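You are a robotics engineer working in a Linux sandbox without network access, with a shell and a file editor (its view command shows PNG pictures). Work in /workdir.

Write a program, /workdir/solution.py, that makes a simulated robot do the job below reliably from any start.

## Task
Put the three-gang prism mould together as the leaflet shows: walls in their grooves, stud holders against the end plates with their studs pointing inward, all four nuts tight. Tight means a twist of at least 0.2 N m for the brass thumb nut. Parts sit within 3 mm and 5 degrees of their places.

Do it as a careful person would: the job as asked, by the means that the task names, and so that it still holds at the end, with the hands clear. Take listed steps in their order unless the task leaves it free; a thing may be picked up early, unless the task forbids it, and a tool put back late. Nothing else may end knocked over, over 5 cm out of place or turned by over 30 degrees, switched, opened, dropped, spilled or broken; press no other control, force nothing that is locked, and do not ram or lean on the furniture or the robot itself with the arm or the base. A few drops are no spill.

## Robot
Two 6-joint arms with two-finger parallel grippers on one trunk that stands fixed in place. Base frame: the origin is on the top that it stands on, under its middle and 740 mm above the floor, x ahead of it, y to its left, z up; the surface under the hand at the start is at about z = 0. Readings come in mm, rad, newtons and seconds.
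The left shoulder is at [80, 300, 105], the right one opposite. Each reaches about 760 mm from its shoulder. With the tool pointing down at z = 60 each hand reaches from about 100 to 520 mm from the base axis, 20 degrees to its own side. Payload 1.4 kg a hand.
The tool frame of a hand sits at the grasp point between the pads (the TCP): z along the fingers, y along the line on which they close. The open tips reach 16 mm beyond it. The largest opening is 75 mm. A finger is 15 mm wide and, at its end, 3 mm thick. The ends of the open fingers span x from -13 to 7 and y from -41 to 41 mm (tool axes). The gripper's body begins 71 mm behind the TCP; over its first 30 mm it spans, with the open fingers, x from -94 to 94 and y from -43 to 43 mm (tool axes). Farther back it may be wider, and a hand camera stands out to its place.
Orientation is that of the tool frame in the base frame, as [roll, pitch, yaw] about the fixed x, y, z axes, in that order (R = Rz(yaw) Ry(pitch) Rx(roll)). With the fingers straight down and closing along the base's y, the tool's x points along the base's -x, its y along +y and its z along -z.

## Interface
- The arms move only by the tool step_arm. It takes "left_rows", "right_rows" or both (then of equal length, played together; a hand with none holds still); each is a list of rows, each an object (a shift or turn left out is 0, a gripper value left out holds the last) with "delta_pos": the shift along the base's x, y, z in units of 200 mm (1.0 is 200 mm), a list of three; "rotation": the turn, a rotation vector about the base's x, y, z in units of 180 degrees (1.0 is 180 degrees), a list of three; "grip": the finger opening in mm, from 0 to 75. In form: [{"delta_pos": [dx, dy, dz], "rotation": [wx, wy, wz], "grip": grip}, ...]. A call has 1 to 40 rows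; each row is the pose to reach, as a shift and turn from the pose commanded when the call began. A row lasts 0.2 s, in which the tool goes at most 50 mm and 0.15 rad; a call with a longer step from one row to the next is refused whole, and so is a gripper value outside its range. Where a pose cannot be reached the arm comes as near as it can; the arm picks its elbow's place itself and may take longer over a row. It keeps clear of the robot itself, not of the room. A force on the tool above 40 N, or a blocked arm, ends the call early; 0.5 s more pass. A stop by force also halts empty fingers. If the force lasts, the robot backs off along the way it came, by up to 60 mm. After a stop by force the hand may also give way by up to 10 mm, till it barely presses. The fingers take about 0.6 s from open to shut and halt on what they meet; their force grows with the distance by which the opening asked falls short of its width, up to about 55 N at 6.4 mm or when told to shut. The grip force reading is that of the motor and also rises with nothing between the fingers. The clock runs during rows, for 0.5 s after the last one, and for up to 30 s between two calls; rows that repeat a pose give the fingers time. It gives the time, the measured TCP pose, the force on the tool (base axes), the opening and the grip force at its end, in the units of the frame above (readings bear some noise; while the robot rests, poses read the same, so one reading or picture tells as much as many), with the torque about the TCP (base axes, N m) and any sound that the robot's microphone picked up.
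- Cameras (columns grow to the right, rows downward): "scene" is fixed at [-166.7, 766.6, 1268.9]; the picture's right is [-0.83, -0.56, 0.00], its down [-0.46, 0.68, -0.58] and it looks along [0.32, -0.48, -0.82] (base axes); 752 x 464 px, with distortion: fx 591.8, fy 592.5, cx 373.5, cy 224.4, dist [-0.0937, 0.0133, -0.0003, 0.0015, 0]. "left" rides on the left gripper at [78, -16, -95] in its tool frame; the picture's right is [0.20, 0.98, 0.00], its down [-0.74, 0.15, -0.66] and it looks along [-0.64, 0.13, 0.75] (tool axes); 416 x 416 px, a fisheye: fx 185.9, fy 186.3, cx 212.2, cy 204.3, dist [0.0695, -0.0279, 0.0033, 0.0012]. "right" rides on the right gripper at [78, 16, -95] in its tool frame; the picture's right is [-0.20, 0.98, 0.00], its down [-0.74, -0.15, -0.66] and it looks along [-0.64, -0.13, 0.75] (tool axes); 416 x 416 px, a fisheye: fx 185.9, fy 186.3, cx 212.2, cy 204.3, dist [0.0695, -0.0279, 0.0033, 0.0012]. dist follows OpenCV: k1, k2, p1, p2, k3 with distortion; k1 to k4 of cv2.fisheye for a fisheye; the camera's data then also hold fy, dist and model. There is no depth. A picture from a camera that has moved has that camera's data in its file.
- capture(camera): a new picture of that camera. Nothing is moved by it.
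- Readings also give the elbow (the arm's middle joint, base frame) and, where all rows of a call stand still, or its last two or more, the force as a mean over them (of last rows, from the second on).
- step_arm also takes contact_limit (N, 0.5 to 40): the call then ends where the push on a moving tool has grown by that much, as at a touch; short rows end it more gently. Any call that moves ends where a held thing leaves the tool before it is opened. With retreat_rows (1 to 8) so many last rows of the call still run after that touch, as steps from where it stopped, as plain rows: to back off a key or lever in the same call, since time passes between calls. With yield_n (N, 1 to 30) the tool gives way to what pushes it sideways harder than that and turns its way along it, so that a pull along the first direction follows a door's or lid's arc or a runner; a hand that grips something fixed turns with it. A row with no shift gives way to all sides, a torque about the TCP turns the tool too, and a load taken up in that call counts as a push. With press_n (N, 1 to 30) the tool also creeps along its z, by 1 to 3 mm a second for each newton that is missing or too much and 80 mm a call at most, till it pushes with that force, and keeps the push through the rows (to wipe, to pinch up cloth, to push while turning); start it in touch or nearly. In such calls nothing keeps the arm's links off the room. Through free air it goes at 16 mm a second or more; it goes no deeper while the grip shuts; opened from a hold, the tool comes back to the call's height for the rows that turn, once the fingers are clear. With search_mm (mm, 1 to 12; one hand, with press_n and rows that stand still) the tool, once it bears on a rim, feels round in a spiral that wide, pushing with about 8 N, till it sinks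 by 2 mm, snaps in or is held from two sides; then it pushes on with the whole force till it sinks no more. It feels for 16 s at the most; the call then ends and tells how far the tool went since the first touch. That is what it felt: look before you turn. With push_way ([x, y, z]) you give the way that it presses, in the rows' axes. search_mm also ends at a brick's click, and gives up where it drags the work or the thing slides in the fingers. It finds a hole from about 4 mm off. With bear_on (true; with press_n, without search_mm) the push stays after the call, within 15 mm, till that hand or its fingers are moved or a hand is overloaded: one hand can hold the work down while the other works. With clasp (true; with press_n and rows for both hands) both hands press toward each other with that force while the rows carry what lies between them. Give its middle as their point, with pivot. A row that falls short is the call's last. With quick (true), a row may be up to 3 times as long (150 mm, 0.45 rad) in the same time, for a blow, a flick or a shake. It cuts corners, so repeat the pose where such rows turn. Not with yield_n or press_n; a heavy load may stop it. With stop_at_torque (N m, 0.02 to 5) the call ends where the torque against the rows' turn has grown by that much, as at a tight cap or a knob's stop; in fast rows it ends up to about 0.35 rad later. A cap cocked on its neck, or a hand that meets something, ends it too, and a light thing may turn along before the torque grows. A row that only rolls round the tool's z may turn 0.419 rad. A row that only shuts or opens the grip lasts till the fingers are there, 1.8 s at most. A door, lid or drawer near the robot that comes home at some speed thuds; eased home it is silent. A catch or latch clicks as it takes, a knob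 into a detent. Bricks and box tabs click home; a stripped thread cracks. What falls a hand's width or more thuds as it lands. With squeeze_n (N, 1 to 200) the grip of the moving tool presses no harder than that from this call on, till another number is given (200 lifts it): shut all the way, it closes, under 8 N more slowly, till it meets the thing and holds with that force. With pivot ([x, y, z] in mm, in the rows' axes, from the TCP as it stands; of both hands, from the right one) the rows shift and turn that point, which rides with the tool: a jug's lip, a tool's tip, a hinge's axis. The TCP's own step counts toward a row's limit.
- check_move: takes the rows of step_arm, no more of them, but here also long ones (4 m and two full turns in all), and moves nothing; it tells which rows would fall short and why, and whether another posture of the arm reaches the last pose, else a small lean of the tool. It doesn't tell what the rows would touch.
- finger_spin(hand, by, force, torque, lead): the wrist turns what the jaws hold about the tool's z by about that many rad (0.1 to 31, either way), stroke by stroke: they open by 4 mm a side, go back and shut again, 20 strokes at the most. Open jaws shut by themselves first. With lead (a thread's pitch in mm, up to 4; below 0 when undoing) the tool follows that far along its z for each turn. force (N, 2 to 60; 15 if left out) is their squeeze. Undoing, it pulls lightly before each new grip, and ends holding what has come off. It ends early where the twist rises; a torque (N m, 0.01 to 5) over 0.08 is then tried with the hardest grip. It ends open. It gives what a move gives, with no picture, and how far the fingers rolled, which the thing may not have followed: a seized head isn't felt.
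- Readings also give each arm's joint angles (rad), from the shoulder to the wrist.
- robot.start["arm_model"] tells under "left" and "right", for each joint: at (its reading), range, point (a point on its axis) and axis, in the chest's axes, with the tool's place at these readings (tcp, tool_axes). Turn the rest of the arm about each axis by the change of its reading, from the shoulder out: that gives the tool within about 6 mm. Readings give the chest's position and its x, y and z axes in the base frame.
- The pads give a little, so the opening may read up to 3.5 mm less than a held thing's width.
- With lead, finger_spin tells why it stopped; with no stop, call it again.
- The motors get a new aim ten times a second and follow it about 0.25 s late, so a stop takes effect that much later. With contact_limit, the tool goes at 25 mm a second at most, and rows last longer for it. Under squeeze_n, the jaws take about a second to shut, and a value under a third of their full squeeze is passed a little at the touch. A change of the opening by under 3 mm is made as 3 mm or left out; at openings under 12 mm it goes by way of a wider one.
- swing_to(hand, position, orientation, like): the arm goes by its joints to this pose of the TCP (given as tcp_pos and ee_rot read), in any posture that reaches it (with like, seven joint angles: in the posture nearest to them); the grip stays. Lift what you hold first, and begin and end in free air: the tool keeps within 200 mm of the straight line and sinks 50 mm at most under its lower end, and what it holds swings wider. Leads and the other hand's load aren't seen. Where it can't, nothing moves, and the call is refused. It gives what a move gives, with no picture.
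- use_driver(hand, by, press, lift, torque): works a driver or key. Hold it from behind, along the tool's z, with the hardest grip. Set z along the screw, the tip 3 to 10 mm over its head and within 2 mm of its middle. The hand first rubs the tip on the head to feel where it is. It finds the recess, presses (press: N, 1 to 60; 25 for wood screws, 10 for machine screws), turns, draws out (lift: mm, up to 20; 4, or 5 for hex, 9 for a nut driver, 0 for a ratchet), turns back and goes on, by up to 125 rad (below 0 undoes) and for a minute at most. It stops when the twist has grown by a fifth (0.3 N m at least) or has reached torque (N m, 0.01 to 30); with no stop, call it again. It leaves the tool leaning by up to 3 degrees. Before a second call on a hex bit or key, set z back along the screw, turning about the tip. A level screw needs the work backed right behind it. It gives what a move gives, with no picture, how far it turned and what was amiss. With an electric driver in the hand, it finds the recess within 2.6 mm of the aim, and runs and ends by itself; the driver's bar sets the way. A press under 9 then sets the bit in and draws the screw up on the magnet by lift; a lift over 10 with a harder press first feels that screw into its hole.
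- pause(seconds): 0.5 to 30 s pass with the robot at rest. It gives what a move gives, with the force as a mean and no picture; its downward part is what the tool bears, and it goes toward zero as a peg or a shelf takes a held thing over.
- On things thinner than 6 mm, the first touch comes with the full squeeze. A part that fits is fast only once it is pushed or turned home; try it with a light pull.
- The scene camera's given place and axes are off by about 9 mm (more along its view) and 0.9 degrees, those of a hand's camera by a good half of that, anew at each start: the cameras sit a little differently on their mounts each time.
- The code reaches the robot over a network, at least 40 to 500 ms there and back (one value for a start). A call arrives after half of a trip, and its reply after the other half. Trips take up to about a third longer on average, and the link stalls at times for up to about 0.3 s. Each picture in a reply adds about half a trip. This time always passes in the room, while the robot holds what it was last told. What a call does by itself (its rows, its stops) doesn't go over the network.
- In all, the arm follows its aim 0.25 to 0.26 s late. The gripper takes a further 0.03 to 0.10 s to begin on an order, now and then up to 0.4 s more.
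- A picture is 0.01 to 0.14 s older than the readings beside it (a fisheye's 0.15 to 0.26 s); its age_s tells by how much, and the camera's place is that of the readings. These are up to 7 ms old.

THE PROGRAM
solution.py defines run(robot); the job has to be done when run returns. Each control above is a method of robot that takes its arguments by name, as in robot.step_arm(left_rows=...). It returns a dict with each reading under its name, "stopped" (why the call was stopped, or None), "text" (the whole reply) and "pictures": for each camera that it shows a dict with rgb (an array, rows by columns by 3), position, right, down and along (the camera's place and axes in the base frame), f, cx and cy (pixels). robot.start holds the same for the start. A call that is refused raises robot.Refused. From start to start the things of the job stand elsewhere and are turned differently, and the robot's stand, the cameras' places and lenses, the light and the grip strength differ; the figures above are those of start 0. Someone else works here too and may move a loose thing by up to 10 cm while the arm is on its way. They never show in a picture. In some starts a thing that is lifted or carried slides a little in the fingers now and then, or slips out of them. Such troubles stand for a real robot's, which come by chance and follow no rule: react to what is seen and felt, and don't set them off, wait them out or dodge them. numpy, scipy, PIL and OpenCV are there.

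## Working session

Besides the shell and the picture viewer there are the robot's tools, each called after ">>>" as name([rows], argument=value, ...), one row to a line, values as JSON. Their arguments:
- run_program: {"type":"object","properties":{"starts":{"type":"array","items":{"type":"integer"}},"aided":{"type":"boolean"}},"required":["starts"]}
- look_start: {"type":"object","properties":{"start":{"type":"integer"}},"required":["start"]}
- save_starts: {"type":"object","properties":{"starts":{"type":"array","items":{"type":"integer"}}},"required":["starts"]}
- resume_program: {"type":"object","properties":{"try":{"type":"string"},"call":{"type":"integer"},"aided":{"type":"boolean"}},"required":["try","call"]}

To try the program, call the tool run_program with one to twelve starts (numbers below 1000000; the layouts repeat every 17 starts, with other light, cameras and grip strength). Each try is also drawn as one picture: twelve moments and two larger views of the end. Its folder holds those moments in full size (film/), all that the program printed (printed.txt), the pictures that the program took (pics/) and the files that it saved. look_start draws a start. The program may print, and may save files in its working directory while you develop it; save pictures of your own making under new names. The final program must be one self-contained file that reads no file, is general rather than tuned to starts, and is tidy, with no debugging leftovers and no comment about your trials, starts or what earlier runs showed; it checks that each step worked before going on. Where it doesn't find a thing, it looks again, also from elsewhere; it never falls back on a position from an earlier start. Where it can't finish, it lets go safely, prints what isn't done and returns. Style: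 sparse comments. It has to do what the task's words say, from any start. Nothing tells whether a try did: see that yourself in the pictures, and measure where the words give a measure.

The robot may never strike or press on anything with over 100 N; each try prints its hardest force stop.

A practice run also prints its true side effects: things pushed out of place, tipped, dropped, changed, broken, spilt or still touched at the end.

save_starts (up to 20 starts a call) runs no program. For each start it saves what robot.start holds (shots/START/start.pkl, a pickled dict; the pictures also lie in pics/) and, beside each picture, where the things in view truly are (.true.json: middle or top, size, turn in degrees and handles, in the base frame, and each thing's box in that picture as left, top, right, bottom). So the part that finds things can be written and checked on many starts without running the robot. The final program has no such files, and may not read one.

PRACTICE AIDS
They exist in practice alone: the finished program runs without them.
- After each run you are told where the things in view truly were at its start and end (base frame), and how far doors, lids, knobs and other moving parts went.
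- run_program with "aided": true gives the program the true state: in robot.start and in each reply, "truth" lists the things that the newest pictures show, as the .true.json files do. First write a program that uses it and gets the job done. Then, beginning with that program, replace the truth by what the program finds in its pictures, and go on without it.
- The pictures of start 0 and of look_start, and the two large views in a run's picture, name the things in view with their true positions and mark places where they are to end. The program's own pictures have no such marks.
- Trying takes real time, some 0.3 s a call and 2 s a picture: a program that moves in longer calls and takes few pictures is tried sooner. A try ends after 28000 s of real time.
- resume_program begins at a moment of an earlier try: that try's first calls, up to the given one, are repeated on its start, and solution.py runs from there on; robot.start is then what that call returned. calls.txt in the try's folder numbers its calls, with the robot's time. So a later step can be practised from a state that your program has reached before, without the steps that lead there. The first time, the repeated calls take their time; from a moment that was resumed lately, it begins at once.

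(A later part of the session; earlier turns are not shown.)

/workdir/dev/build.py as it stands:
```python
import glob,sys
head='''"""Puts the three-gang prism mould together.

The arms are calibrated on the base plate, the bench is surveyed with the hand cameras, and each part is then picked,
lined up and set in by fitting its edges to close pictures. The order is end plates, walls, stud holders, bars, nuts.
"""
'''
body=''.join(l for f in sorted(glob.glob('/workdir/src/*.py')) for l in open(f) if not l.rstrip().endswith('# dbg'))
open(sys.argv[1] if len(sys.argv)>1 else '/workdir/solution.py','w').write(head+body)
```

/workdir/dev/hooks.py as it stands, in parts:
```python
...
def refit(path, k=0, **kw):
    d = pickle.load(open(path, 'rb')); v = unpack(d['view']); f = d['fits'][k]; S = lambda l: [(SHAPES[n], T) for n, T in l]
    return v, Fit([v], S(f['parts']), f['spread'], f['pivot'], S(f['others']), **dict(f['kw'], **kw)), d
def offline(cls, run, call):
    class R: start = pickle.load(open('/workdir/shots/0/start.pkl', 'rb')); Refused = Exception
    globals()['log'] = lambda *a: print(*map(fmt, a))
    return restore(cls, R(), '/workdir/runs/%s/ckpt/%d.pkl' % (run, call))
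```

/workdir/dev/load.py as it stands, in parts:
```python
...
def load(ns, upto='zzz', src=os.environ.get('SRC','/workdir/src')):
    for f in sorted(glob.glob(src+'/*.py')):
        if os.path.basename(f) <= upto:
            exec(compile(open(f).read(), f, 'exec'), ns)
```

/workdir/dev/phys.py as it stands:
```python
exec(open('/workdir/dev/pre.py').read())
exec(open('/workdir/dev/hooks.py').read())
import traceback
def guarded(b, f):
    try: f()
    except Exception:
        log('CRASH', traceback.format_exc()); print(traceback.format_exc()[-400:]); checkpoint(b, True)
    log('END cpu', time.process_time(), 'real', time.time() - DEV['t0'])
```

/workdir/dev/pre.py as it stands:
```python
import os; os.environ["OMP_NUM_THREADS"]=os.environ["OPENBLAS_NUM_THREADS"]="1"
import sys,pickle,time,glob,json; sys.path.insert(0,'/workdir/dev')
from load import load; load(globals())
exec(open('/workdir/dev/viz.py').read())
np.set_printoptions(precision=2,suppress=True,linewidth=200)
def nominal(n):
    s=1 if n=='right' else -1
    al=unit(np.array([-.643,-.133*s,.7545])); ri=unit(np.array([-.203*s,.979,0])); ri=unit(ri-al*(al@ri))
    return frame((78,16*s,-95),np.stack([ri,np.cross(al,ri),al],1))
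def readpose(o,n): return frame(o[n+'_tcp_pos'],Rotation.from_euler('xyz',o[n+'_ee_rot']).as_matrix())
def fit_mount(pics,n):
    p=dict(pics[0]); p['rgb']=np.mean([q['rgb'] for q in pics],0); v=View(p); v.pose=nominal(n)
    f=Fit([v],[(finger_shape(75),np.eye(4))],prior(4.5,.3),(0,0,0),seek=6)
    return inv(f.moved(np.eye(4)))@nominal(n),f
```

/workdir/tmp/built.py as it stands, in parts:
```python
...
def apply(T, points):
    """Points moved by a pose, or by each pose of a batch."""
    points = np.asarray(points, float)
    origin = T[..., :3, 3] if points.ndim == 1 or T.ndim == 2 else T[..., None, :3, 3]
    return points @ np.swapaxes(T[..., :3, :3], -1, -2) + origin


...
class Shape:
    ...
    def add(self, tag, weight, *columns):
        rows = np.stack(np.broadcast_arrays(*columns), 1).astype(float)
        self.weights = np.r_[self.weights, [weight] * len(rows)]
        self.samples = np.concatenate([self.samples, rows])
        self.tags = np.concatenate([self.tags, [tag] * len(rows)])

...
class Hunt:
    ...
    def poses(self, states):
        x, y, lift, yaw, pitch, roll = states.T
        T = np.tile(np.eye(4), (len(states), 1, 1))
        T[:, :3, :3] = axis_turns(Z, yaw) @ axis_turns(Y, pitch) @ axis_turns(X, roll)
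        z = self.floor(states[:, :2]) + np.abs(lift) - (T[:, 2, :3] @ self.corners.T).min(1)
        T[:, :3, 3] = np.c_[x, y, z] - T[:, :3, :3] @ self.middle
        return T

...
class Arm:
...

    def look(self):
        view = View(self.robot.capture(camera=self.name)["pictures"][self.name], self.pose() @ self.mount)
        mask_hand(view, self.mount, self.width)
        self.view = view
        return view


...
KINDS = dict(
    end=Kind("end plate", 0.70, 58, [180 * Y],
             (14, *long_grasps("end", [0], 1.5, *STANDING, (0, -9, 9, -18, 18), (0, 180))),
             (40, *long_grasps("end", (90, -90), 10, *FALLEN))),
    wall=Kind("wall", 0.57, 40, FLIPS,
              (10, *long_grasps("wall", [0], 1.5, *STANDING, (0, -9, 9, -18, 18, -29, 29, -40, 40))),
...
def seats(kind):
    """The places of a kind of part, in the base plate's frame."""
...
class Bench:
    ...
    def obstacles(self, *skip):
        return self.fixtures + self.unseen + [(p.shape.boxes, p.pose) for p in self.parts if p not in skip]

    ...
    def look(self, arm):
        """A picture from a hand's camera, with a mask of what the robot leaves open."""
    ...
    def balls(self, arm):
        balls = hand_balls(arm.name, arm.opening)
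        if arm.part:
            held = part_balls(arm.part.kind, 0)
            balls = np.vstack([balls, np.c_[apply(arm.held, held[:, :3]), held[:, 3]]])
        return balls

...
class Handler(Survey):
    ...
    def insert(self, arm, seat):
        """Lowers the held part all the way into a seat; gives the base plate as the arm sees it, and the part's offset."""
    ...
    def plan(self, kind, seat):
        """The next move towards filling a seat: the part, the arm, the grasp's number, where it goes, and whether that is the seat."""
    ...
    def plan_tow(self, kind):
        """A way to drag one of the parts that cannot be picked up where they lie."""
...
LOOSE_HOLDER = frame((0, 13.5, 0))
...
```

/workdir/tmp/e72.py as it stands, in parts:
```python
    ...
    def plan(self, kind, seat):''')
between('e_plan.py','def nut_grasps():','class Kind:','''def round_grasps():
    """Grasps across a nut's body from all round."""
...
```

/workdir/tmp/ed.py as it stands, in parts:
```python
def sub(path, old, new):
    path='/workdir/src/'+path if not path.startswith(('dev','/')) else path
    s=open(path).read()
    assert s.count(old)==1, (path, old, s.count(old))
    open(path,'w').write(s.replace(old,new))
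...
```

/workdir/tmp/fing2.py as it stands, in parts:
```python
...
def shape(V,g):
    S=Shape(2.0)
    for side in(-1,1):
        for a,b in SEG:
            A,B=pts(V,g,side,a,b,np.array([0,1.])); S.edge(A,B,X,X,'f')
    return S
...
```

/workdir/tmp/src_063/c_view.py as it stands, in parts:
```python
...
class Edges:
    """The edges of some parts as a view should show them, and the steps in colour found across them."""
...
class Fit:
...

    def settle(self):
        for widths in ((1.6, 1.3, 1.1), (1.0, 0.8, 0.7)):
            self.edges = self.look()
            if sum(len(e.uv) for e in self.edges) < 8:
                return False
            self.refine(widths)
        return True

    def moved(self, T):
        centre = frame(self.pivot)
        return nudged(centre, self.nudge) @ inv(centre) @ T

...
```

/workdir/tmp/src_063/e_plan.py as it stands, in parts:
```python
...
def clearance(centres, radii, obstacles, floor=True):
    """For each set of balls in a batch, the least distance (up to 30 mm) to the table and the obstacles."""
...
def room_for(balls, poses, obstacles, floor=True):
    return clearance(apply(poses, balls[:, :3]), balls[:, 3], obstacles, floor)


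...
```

View /workdir/tmp/ends.png

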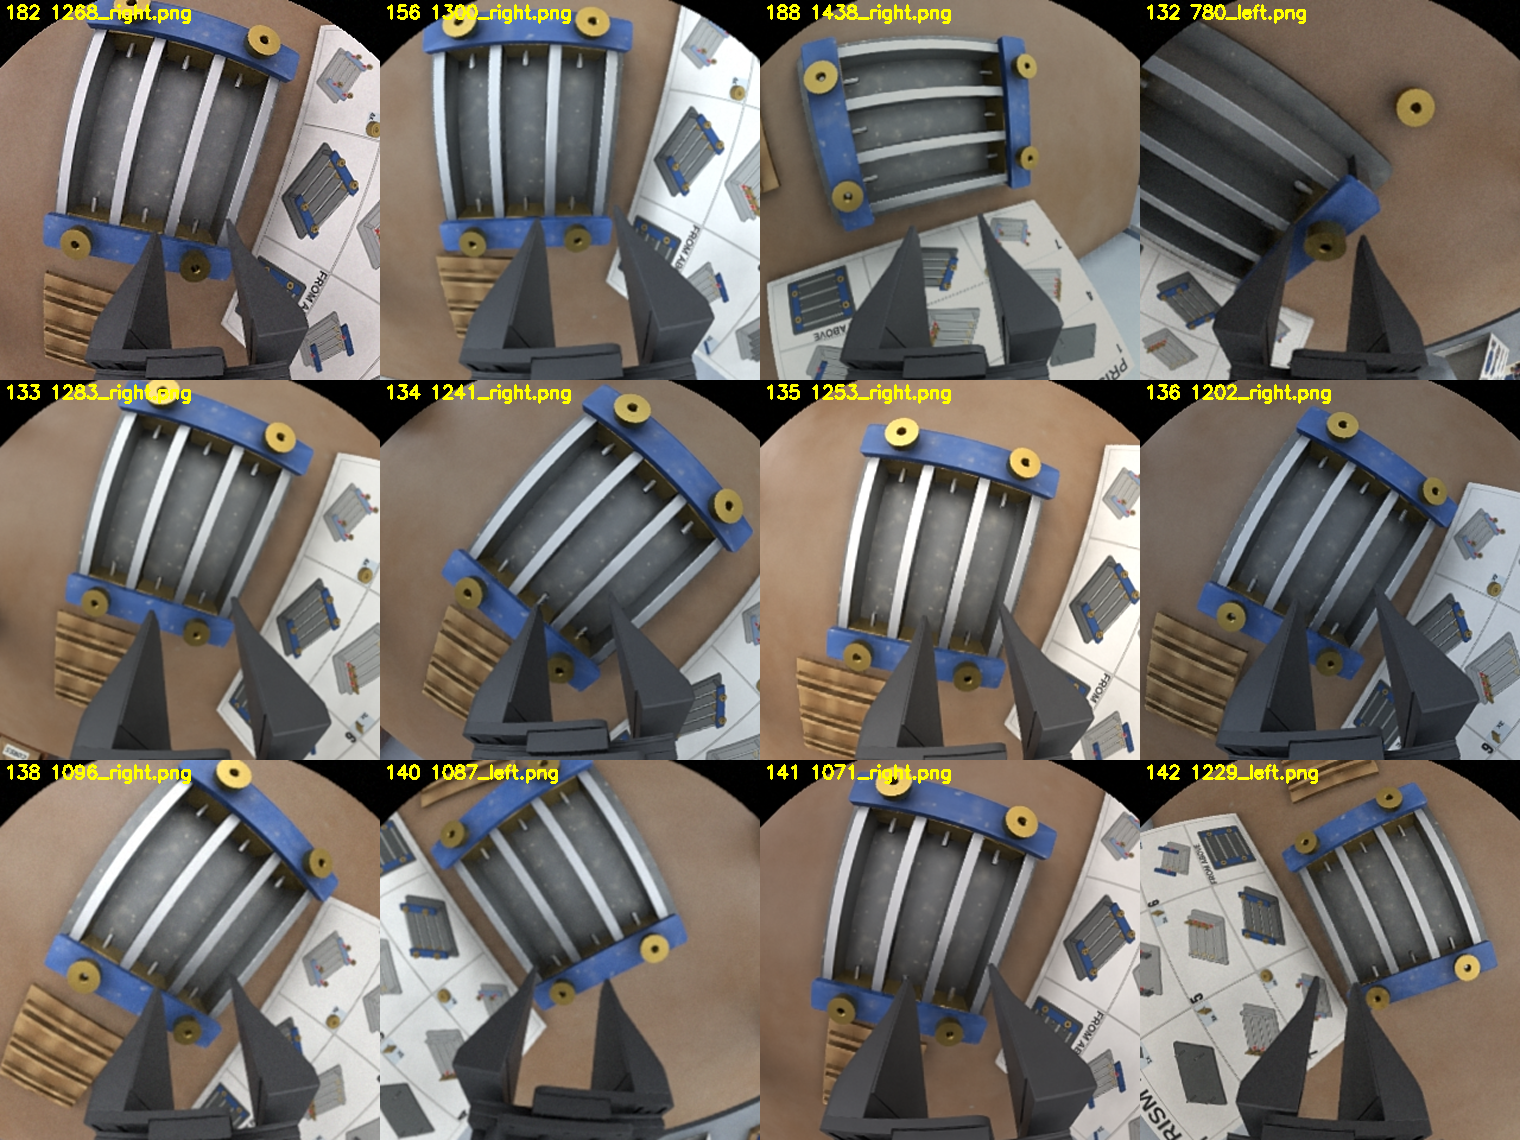

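```bash
cd /workdir; ls runs/052_start96/ckpt runs/052_start97/ckpt runs/053_start88/ckpt | tr '\n' ' '; sed -i "s#^d = sorted.*#d = [x for x in sorted(glob.glob('/workdir/runs/04[23]_*')) if glob.glob(x + '/ckpt/*.pkl')][int(sys.argv[1])]#" tmp/mem.py; python3 tmp/mem.py 2
```

```text
runs/052_start96/ckpt: 1002.pkl 1085.pkl 1099.pkl 1119.pkl 1121.pkl 115.pkl 142.pkl 173.pkl 209.pkl 230.pkl 263.pkl 284.pkl 311.pkl 336.pkl 376.pkl 412.pkl 451.pkl 496.pkl 534.pkl 573.pkl 576.pkl 605.pkl 635.pkl 639.pkl 680.pkl 761.pkl 789.pkl 889.pkl 89.pkl 917.pkl 978.pkl  runs/052_start97/ckpt: 1000.pkl 1032.pkl 1104.pkl 1147.pkl 115.pkl 1244.pkl 1261.pkl 1280.pkl 1284.pkl 139.pkl 167.pkl 191.pkl 223.pkl 267.pkl 294.pkl 325.pkl 361.pkl 382.pkl 425.pkl 449.pkl 485.pkl 525.pkl 568.pkl 573.pkl 612.pkl 634.pkl 677.pkl 680.pkl 694.pkl 728.pkl 768.pkl 798.pkl 800.pkl 829.pkl 888.pkl 90.pkl 915.pkl 994.pkl  runs/053_start88/ckpt: 78.pkl import anon 41 hwm 84
restored 0 views anon 45 hwm 97
end now/peak MB [0, 8]  anon 45 hwm 100
end now/peak MB [0, 28]  anon 50 hwm 123
end now/peak MB [0, 11]  anon 56 hwm 123
wall now/peak MB [0, 50]  anon 61 hwm 145
wall now/peak MB [0, 50]  anon 62 hwm 146
wall now/peak MB [0, 50]  anon 62 hwm 146
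wall now/peak MB [0, 50]  anon 62 hwm 147
wall now/peak MB [0, 50]  anon 62 hwm 147
wall now/peak MB [0, 50]  anon 62 hwm 147
wall now/peak MB [0, 34]  anon 64 hwm 147
holder now/peak MB [0, 6]  anon 64 hwm 147
holder now/peak MB [0, 6]  anon 64 hwm 147
holder now/peak MB [0, 6]  anon 64 hwm 147
holder now/peak MB [0, 8]  anon 64 hwm 147
holder now/peak MB [0, 8]  anon 64 hwm 147
holder now/peak MB [0, 14]  anon 64 hwm 147
holder now/peak MB [0, 8]  anon 64 hwm 147
bar now/peak MB [0, 2]  anon 64 hwm 147
bar now/peak MB [0, 9]  anon 64 hwm 147
nut now/peak MB [0, 238]  anon 79 hwm 365
nut now/peak MB [0, 238]  anon 79 hwm 365
nut now/peak MB [0, 199]  anon 79 hwm 365
nut now/peak MB [0, 185]  anon 76 hwm 365
```

```bash
cd /workdir; (python3 tmp/w15.py 0 > tmp/w15_a0.txt &  python3 tmp/w15.py 1 > tmp/w15_a1.txt; wait); cat tmp/w15_a0.txt tmp/w15_a1.txt; grep -n "room_for(\|clearance(" solution.py | cut -c1-170; sed -n 1238,1252p solution.py; sed -n 2113,2146p solution.py; sed -n 46,58p solution.py
```

```text
Still running in the background as job /tmp/bash_jobs.1000/3749ad0d0ac8 (pid 25338).
```

```bash
cat /tmp/bash_jobs.1000/3749ad0d0ac8/stdout
```

```text
0 ('043_start68', 89) ErE rWWWW rHHHHrHrH BB NNNN  missing 0 102s
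2 ('043_start70', 83) ErE WWWW rHHHHrHrH BB NNNN  missing 0 100s
4 ('043_start72', 88) ErE WWWW HHHHHH BB NNNN  missing 0 56s
6 ('043_start74', 92) rErE WrWrWW HHHHHH BB NNNN  missing 0 73s
8 ('036_start59', 84) EE WWWW rHrHrHrHrHrH rBB NNNN  missing 0 103s
10 ('036_start61', 83) ErE WWWW HHHHHrH BB NNNN  missing 0 61s
14 ('043_start65', 77) ErE rWrWWrW HHHHHrH BB NNNN  missing 0 72s
16 ('036_start50', 88) ErE rWWWW rHHHHHrH BtB NNNN  missing 0 97s
1 ('043_start86', 80) trEtrE WWWtW HrHrHHfHfH BtB NNNN  missing 0 143s
3 ('043_start71', 76) ErE WrWrWrW HHHHHfH BB NNNN  missing 0 75s
5 ('043_start73', 103) ErE WWWW HHHHHH BB NNNN  missing 0 68s
7 ('043_start75', 87) ErE rWrWWW rHHHHHH BB NNNN  missing 0 75s
9 ('036_start60', 88) ErE WWWr*W rHHHHHrH BB NNNN  missing 0 92s
13 ('043_start64', 91) ErE WWWW rHHHHHrH BB NNNN  missing 0 84s
15 ('043_start66', 108) ErE rWWWW HHHHHH BtB NNNN  missing 0 87s
963:        return np.minimum(clearance(bones[:, 8:], 40, self.fence), own.min((1, 2)))
1075:def clearance(centres, radii, obstacles, floor=True):
1095:def room_for(balls, poses, obstacles, floor=True):
1096:    return clearance(apply(poses, balls[:, :3]), balls[:, 3], obstacles, floor)
1137:    clear = room_for(body[body[:, 3] > 0], poses, [(SHAPES[kind].boxes, np.eye(4))], False) > gap
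1222:    return room_for(hand_balls("left", 30), rest @ KINDS[kind].grasps, []) > 1.2
1248:            clear = room_for(hand_balls(arm.name, width), stack[:, good], obstacles + arm.keep_out).min(0)
1343:        room = lambda q: np.minimum(room_for(balls, arm.pose(q), obstacles), arm.elbow_room(q) + 18)
1379:            room = room_for(self.balls(arm), tools[good], self.obstacles(arm.part) + arm.keep_out)
1603:        return points[clearance(points[:, None], np.zeros(1), self.fixtures + [(self.leaflet.shape.boxes, self.leaflet.pose)], False) > 15]
1706:        return room_for(core, T[None], things + self.fixtures[:1], False)[0] < -1
1752:        beside = room_for(part_balls(kind, 0), pose[None], [(self.leaflet.shape.boxes, self.leaflet.pose)], False)[0]
1823:            away = clearance(place[None, None], np.zeros(1) + 150, [(part.shape.boxes, part.pose)], False)[0] + 150
1901:        room = lambda: room_for(hand_balls(arm.name, least), (part.pose @ grasp)[None], self.obstacles(part), False)[0]
2017:        room = room_for(hand_balls(arm.name, arm.width), self.base.pose @ tool, self.obstacles(arm.part))[0]
2105:        if not same or room_for(part_balls(part.kind, 0), shifted(pose, Z)[None], self.obstacles(part), False)[0] < 0.5:
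2156:        room = np.concatenate([room_for(feet, chunk, self.obstacles(part, self.base), False) for chunk in np.array_split(poses, 20)])
2157:        off_plate = room_for(feet, poses, [(self.base.shape.boxes, self.base.pose)], False)
2225:        swing = room_for(body, np.array([blend(part.pose, start, t) for t in np.linspace(0, 1, 8)]), obstacles, False)
2226:        rooms = lambda tools: np.array([room_for(body, tools @ inv(grasp), obstacles, False), room_for(hand, tools, obstacles, False)])
2408:        free = (room > 0.06) & (room_for(hand_balls(arm.name, 26), tools, self.obstacles(nut, *self.mould())) > 0)
2569:        unders = np.maximum(2 - room_for(hand_balls(arm.name, arm.width + 10), rests @ grasp, []), 0)
def hold_costs(arm, tools, obstacles, lift, opening, strain=5, tall=False):
    """How awkward each of these tool poses is, also when lifted or drawn back from a tall part; infinite where it cannot be taken."""
    stack = np.stack([tools, shifted(tools, Z * lift)] + [shifted(tools @ frame(-BACK * Z), 12 * Z)] * bool(tall))
    q, room = arm.solve(stack)
    costs = np.where(room.min(0) > 0.05, 0.1 / np.maximum(room.min(0), 0.05), np.inf) + 4 * ramp(-arm.side * q[0, ..., 0], 1.1, 1.45)
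    costs += strain * arm.stretched(q).max(0)
    opening = np.broadcast_to(opening, costs.shape)
    for width in np.unique(opening) if obstacles is not None else ():
        good = np.isfinite(costs) & (opening == width)
        if good.any():
            clear = room_for(hand_balls(arm.name, width), stack[:, good], obstacles + arm.keep_out).min(0)
            clear = np.minimum(clear, arm.elbow_room(q[2 if tall else 0, good]) + 6)
            costs[good] += np.where(clear > 1.2, (100 if tall else 3) / np.maximum(clear, 1.2), np.inf)
    return costs

    # ------------------------------------------------------------ choosing arms and grasps

    def hold_table(self, part, pose, lift, spare, strain=5):
        """The twins of a pose of the part, and for each arm, twin and grasp what it costs to hold the part so."""
        K, poses = KINDS[part.kind], twins(part.kind, pose)
        tools, tall = poses[:, None] @ K.grasps, on_end(part.kind, pose)
        return poses, np.array([hold_costs(arm, tools, self.obstacles(part), lift, K.widths + spare, strain, tall) for arm in self.arms])

    def holds(self, part, pose, lift, spare):
        """For each arm and grasp, the least cost of holding the part at this pose, varied after setbacks, and the twin to hold."""
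        poses, costs = self.hold_table(part, pose, lift, spare)
        whim = self.setbacks * (self.rng.random() + self.rng.random((2, 1)) + self.rng.random(costs[:, 0].shape))
        return costs.min(1) + KINDS[part.kind].costs / 2 + whim, poses[costs.argmin(1)]

    def strokes(self, nut, pose):
        """For each arm and grasp, the longest clockwise turn of a nut at this pose, and the twin at which it starts."""
        for strain in (2.5, 0):
            poses, costs = self.hold_table(nut, pose, 20, 20, strain)
            free, spans = (costs < 1.2) & KINDS["nut"].seating, np.zeros(costs.shape)
            run = free
            for step in range(1, 19):
                run = run & np.roll(free, step, 1)
                spans += run * 10 * DEG
            if spans.max() > 1.3:
                break
        return spans.max(1), poses[(spans - 0.01 * np.minimum(costs, 9)).argmax(1)]

    def seat_holds(self, part, seat):
        K = KINDS[part.kind]
        if part.kind == "nut":
            spans, poses = self.strokes(part, self.base.pose @ seat)
            return np.where(spans > 1, 3 / np.maximum(spans, 1), np.inf) + K.costs, poses
        costs, poses = self.holds(part, self.base.pose @ seat, K.depth + 14, 5)
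        return np.where(K.seating, costs + 2 * K.costs, np.inf), poses


def inv(T):
    return frame(-T[:3, :3].T @ T[:3, 3], T[:3, :3].T)


def apply(T, points):
    """Points moved by a pose, or by each pose of a batch."""
    points = np.asarray(points, float)
    origin = T[..., :3, 3] if points.ndim == 1 or T.ndim == 2 else T[..., None, :3, 3]
    return points @ np.swapaxes(T[..., :3, :3], -1, -2) + origin
```

```bash
cd /workdir; cat tmp/ed.py; python3 - <<'E'
import sys; sys.path.insert(0,'tmp')
from ed import sub
sub('e_plan.py' if False else 'src/e_plan.py','''    return clearance(apply(poses, balls[:, :3]), balls[:, 3], obstacles, floor)
''','''    """The clearance of a body of balls at each pose of a batch, worked out in pieces to keep the arrays small."""
    flat, step = poses.reshape(-1, 4, 4), 1 + 40000 // len(balls)
    room = [clearance(apply(flat[i:i + step], balls[:, :3]), balls[:, 3], obstacles, floor) for i in range(0, len(flat), step)]
    return np.concatenate(room).reshape(poses.shape[:-2])
''')
E
grep -n "array_split" src/*.py; grep -n "\.look\b" src/c_view.py dev/*.py | head
```

```text
def sub(path, old, new):
    path='/workdir/src/'+path if not path.startswith(('dev','/')) else path
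    s=open(path).read()
    assert s.count(old)==1, (path, old, s.count(old))
    open(path,'w').write(s.replace(old,new))
def between(path, a, b, new):
    path='/workdir/src/'+path
    s=open(path).read(); i=s.index(a); j=s.index(b,i+1)
    open(path,'w').write(s[:i]+new+s[j:])
src/g_handle.py:336:        room = np.concatenate([room_for(feet, chunk, self.obstacles(part, self.base), False) for chunk in np.array_split(poses, 20)])
src/c_view.py:215:        self.look = lambda: [Edges(v, [(s, self.moved(T)) for s, T in parts], others, self.pivot + self.nudge[:3]) for v in views]
src/c_view.py:220:        self.edges = self.look()
src/c_view.py:233:            self.edges = self.look()
dev/mock.py:29:    b.look = lambda arm=None: None; b.review = lambda *a: True; b.sight = lambda arm, part, *a: part.pose; b.sight_mould = lambda *a, **k: b.base.poseTraceback (most recent call last):
  File "<stdin>", line 3, in <module>
  File "/workdir/tmp/ed.py", line 3, in sub
    s=open(path).read()
      ~~~~^^^^^^
FileNotFoundError: [Errno 2] No such file or directory: '/workdir/src/src/e_plan.py'
```

```bash
cd /workdir; python3 - <<'E'
import sys; sys.path.insert(0,'tmp')
from ed import sub
sub('e_plan.py','''    return clearance(apply(poses, balls[:, :3]), balls[:, 3], obstacles, floor)
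''','''    """The clearance of a body of balls at each pose of a batch, worked out in pieces to keep the arrays small."""
    flat, step = poses.reshape(-1, 4, 4), 1 + 40000 // len(balls)
    room = [clearance(apply(flat[i:i + step], balls[:, :3]), balls[:, 3], obstacles, floor) for i in range(0, len(flat), step)]
    return np.concatenate(room).reshape(poses.shape[:-2])
''')
sub('g_handle.py','np.concatenate([room_for(feet, chunk, self.obstacles(part, self.base), False) for chunk in np.array_split(poses, 20)])','room_for(feet, poses, self.obstacles(part, self.base), False)')
sub('c_view.py','''        self.look = lambda: [Edges(v, [(s, self.moved(T)) for s, T in parts], others, self.pivot + self.nudge[:3]) for v in views]
''','''        self.views, self.parts, self.others = views, parts, others
''')
sub('c_view.py','''    def settle(self):
''','''    def look(self):
        return [Edges(v, [(s, self.moved(T)) for s, T in self.parts], self.others, self.pivot + self.nudge[:3]) for v in self.views]

    def settle(self):
''')
E
python3 tmp/mem.py 2 | tail -22
```

```text
end now/peak MB [0, 14]  anon 55 hwm 109
end now/peak MB [0, 10]  anon 56 hwm 109
wall now/peak MB [0, 18]  anon 56 hwm 111
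wall now/peak MB [0, 18]  anon 52 hwm 112
wall now/peak MB [0, 18]  anon 55 hwm 112
wall now/peak MB [0, 18]  anon 52 hwm 112
wall now/peak MB [0, 18]  anon 52 hwm 112
wall now/peak MB [0, 18]  anon 55 hwm 112
wall now/peak MB [0, 17]  anon 53 hwm 112
holder now/peak MB [0, 6]  anon 53 hwm 112
holder now/peak MB [0, 5]  anon 53 hwm 112
holder now/peak MB [0, 5]  anon 53 hwm 112
holder now/peak MB [0, 7]  anon 53 hwm 112
holder now/peak MB [0, 8]  anon 55 hwm 112
holder now/peak MB [0, 14]  anon 54 hwm 112
holder now/peak MB [0, 8]  anon 55 hwm 112
bar now/peak MB [0, 1]  anon 55 hwm 112
bar now/peak MB [0, 8]  anon 55 hwm 112
nut now/peak MB [0, 33]  anon 58 hwm 130
nut now/peak MB [0, 33]  anon 58 hwm 130
nut now/peak MB [0, 29]  anon 58 hwm 130
nut now/peak MB [0, 28]  anon 51 hwm 130
```

```bash
cd /workdir; cat > tmp/eq.py <<'E'
exec(open('/workdir/dev/phys.py').read())
new = room_for; stat = dict(n=0, worst=0.0, shapes=set())
def room_for(balls, poses, obstacles, floor=True):
    a, b = new(balls, poses, obstacles, floor), clearance(apply(poses, balls[:, :3]), balls[:, 3], obstacles, floor)
    assert a.shape == b.shape, (a.shape, b.shape)
    stat['n'] += 1; stat['worst'] = max(stat['worst'], np.abs(a - b).max()); stat['shapes'].add(poses.ndim)
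    return a
b = offline(Job, '043_start86', 80); globals()['log'] = lambda *a: 0
out = ''
for kind in KINDS:
    for seat in seats(kind)[:2]:
        s = seat @ LOOSE_HOLDER if kind == 'holder' else seat
        for n in range(4):
            m = b.plan(kind, s)
            if m:
                part, arm, g, goal, final = m; out += kind[0].upper() if final else 'r'
                if final: part.seat = seat; part.pose = b.base.pose @ seat; break
                part.pose = goal
            else:
                m = b.plan_tow(kind); out += 't' if m else '!'
                if not m: break
                m[1].pose = m[-1]
print(out, stat)
for p in sorted(glob.glob('/workdir/runs/062_start88/dbg/*.pkl'))[:12]:
    d = pickle.load(open(p, 'rb'))
    if d['fits']:
        v, f, d = refit(p); print(os.path.basename(p), np.abs(f.nudge - d['fits'][0]['nudge']).max())
E
python3 tmp/eq.py; python3 dev/build.py; python3 tmp/unused.py solution.py; awk 'length>140' solution.py | wc -l; diff solution.py tmp/built.py
```

```text
trEtrEWWHrHBtBNN {'n': 1334, 'worst': 0.0, 'shapes': {3, 4}}
0581_sight_holder.pkl 0.0
0583_sight_holder.pkl 0.0
0585_sight_holder.pkl 0.0
0588_held_holder.pkl 0.0
0592_held_holder.pkl 0.0
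0602_sight_holder.pkl 0.0
0604_sight_holder.pkl 0.0
0608_sight_holder.pkl 0.0
0612_sight_holder.pkl 0.0
0615_held_holder.pkl 0.0
attrs never read []
defs never used ['__init__']
globals never used []
undefined []
0
570c570
<         self.views, self.parts, self.others = views, parts, others
---
>         self.look = lambda: [Edges(v, [(s, self.moved(T)) for s, T in parts], others, self.pivot + self.nudge[:3]) for v in views]
586,588d585
<     def look(self):
<         return [Edges(v, [(s, self.moved(T)) for s, T in self.parts], self.others, self.pivot + self.nudge[:3]) for v in self.views]
< 
1099,1102c1096
<     """The clearance of a body of balls at each pose of a batch, worked out in pieces to keep the arrays small."""
<     flat, step = poses.reshape(-1, 4, 4), 1 + 40000 // len(balls)
<     room = [clearance(apply(flat[i:i + step], balls[:, :3]), balls[:, 3], obstacles, floor) for i in range(0, len(flat), step)]
<     return np.concatenate(room).reshape(poses.shape[:-2])
---
>     return clearance(apply(poses, balls[:, :3]), balls[:, 3], obstacles, floor)
2162c2156
<         room = room_for(feet, poses, self.obstacles(part, self.base), False)
---
>         room = np.concatenate([room_for(feet, chunk, self.obstacles(part, self.base), False) for chunk in np.array_split(poses, 20)])
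```

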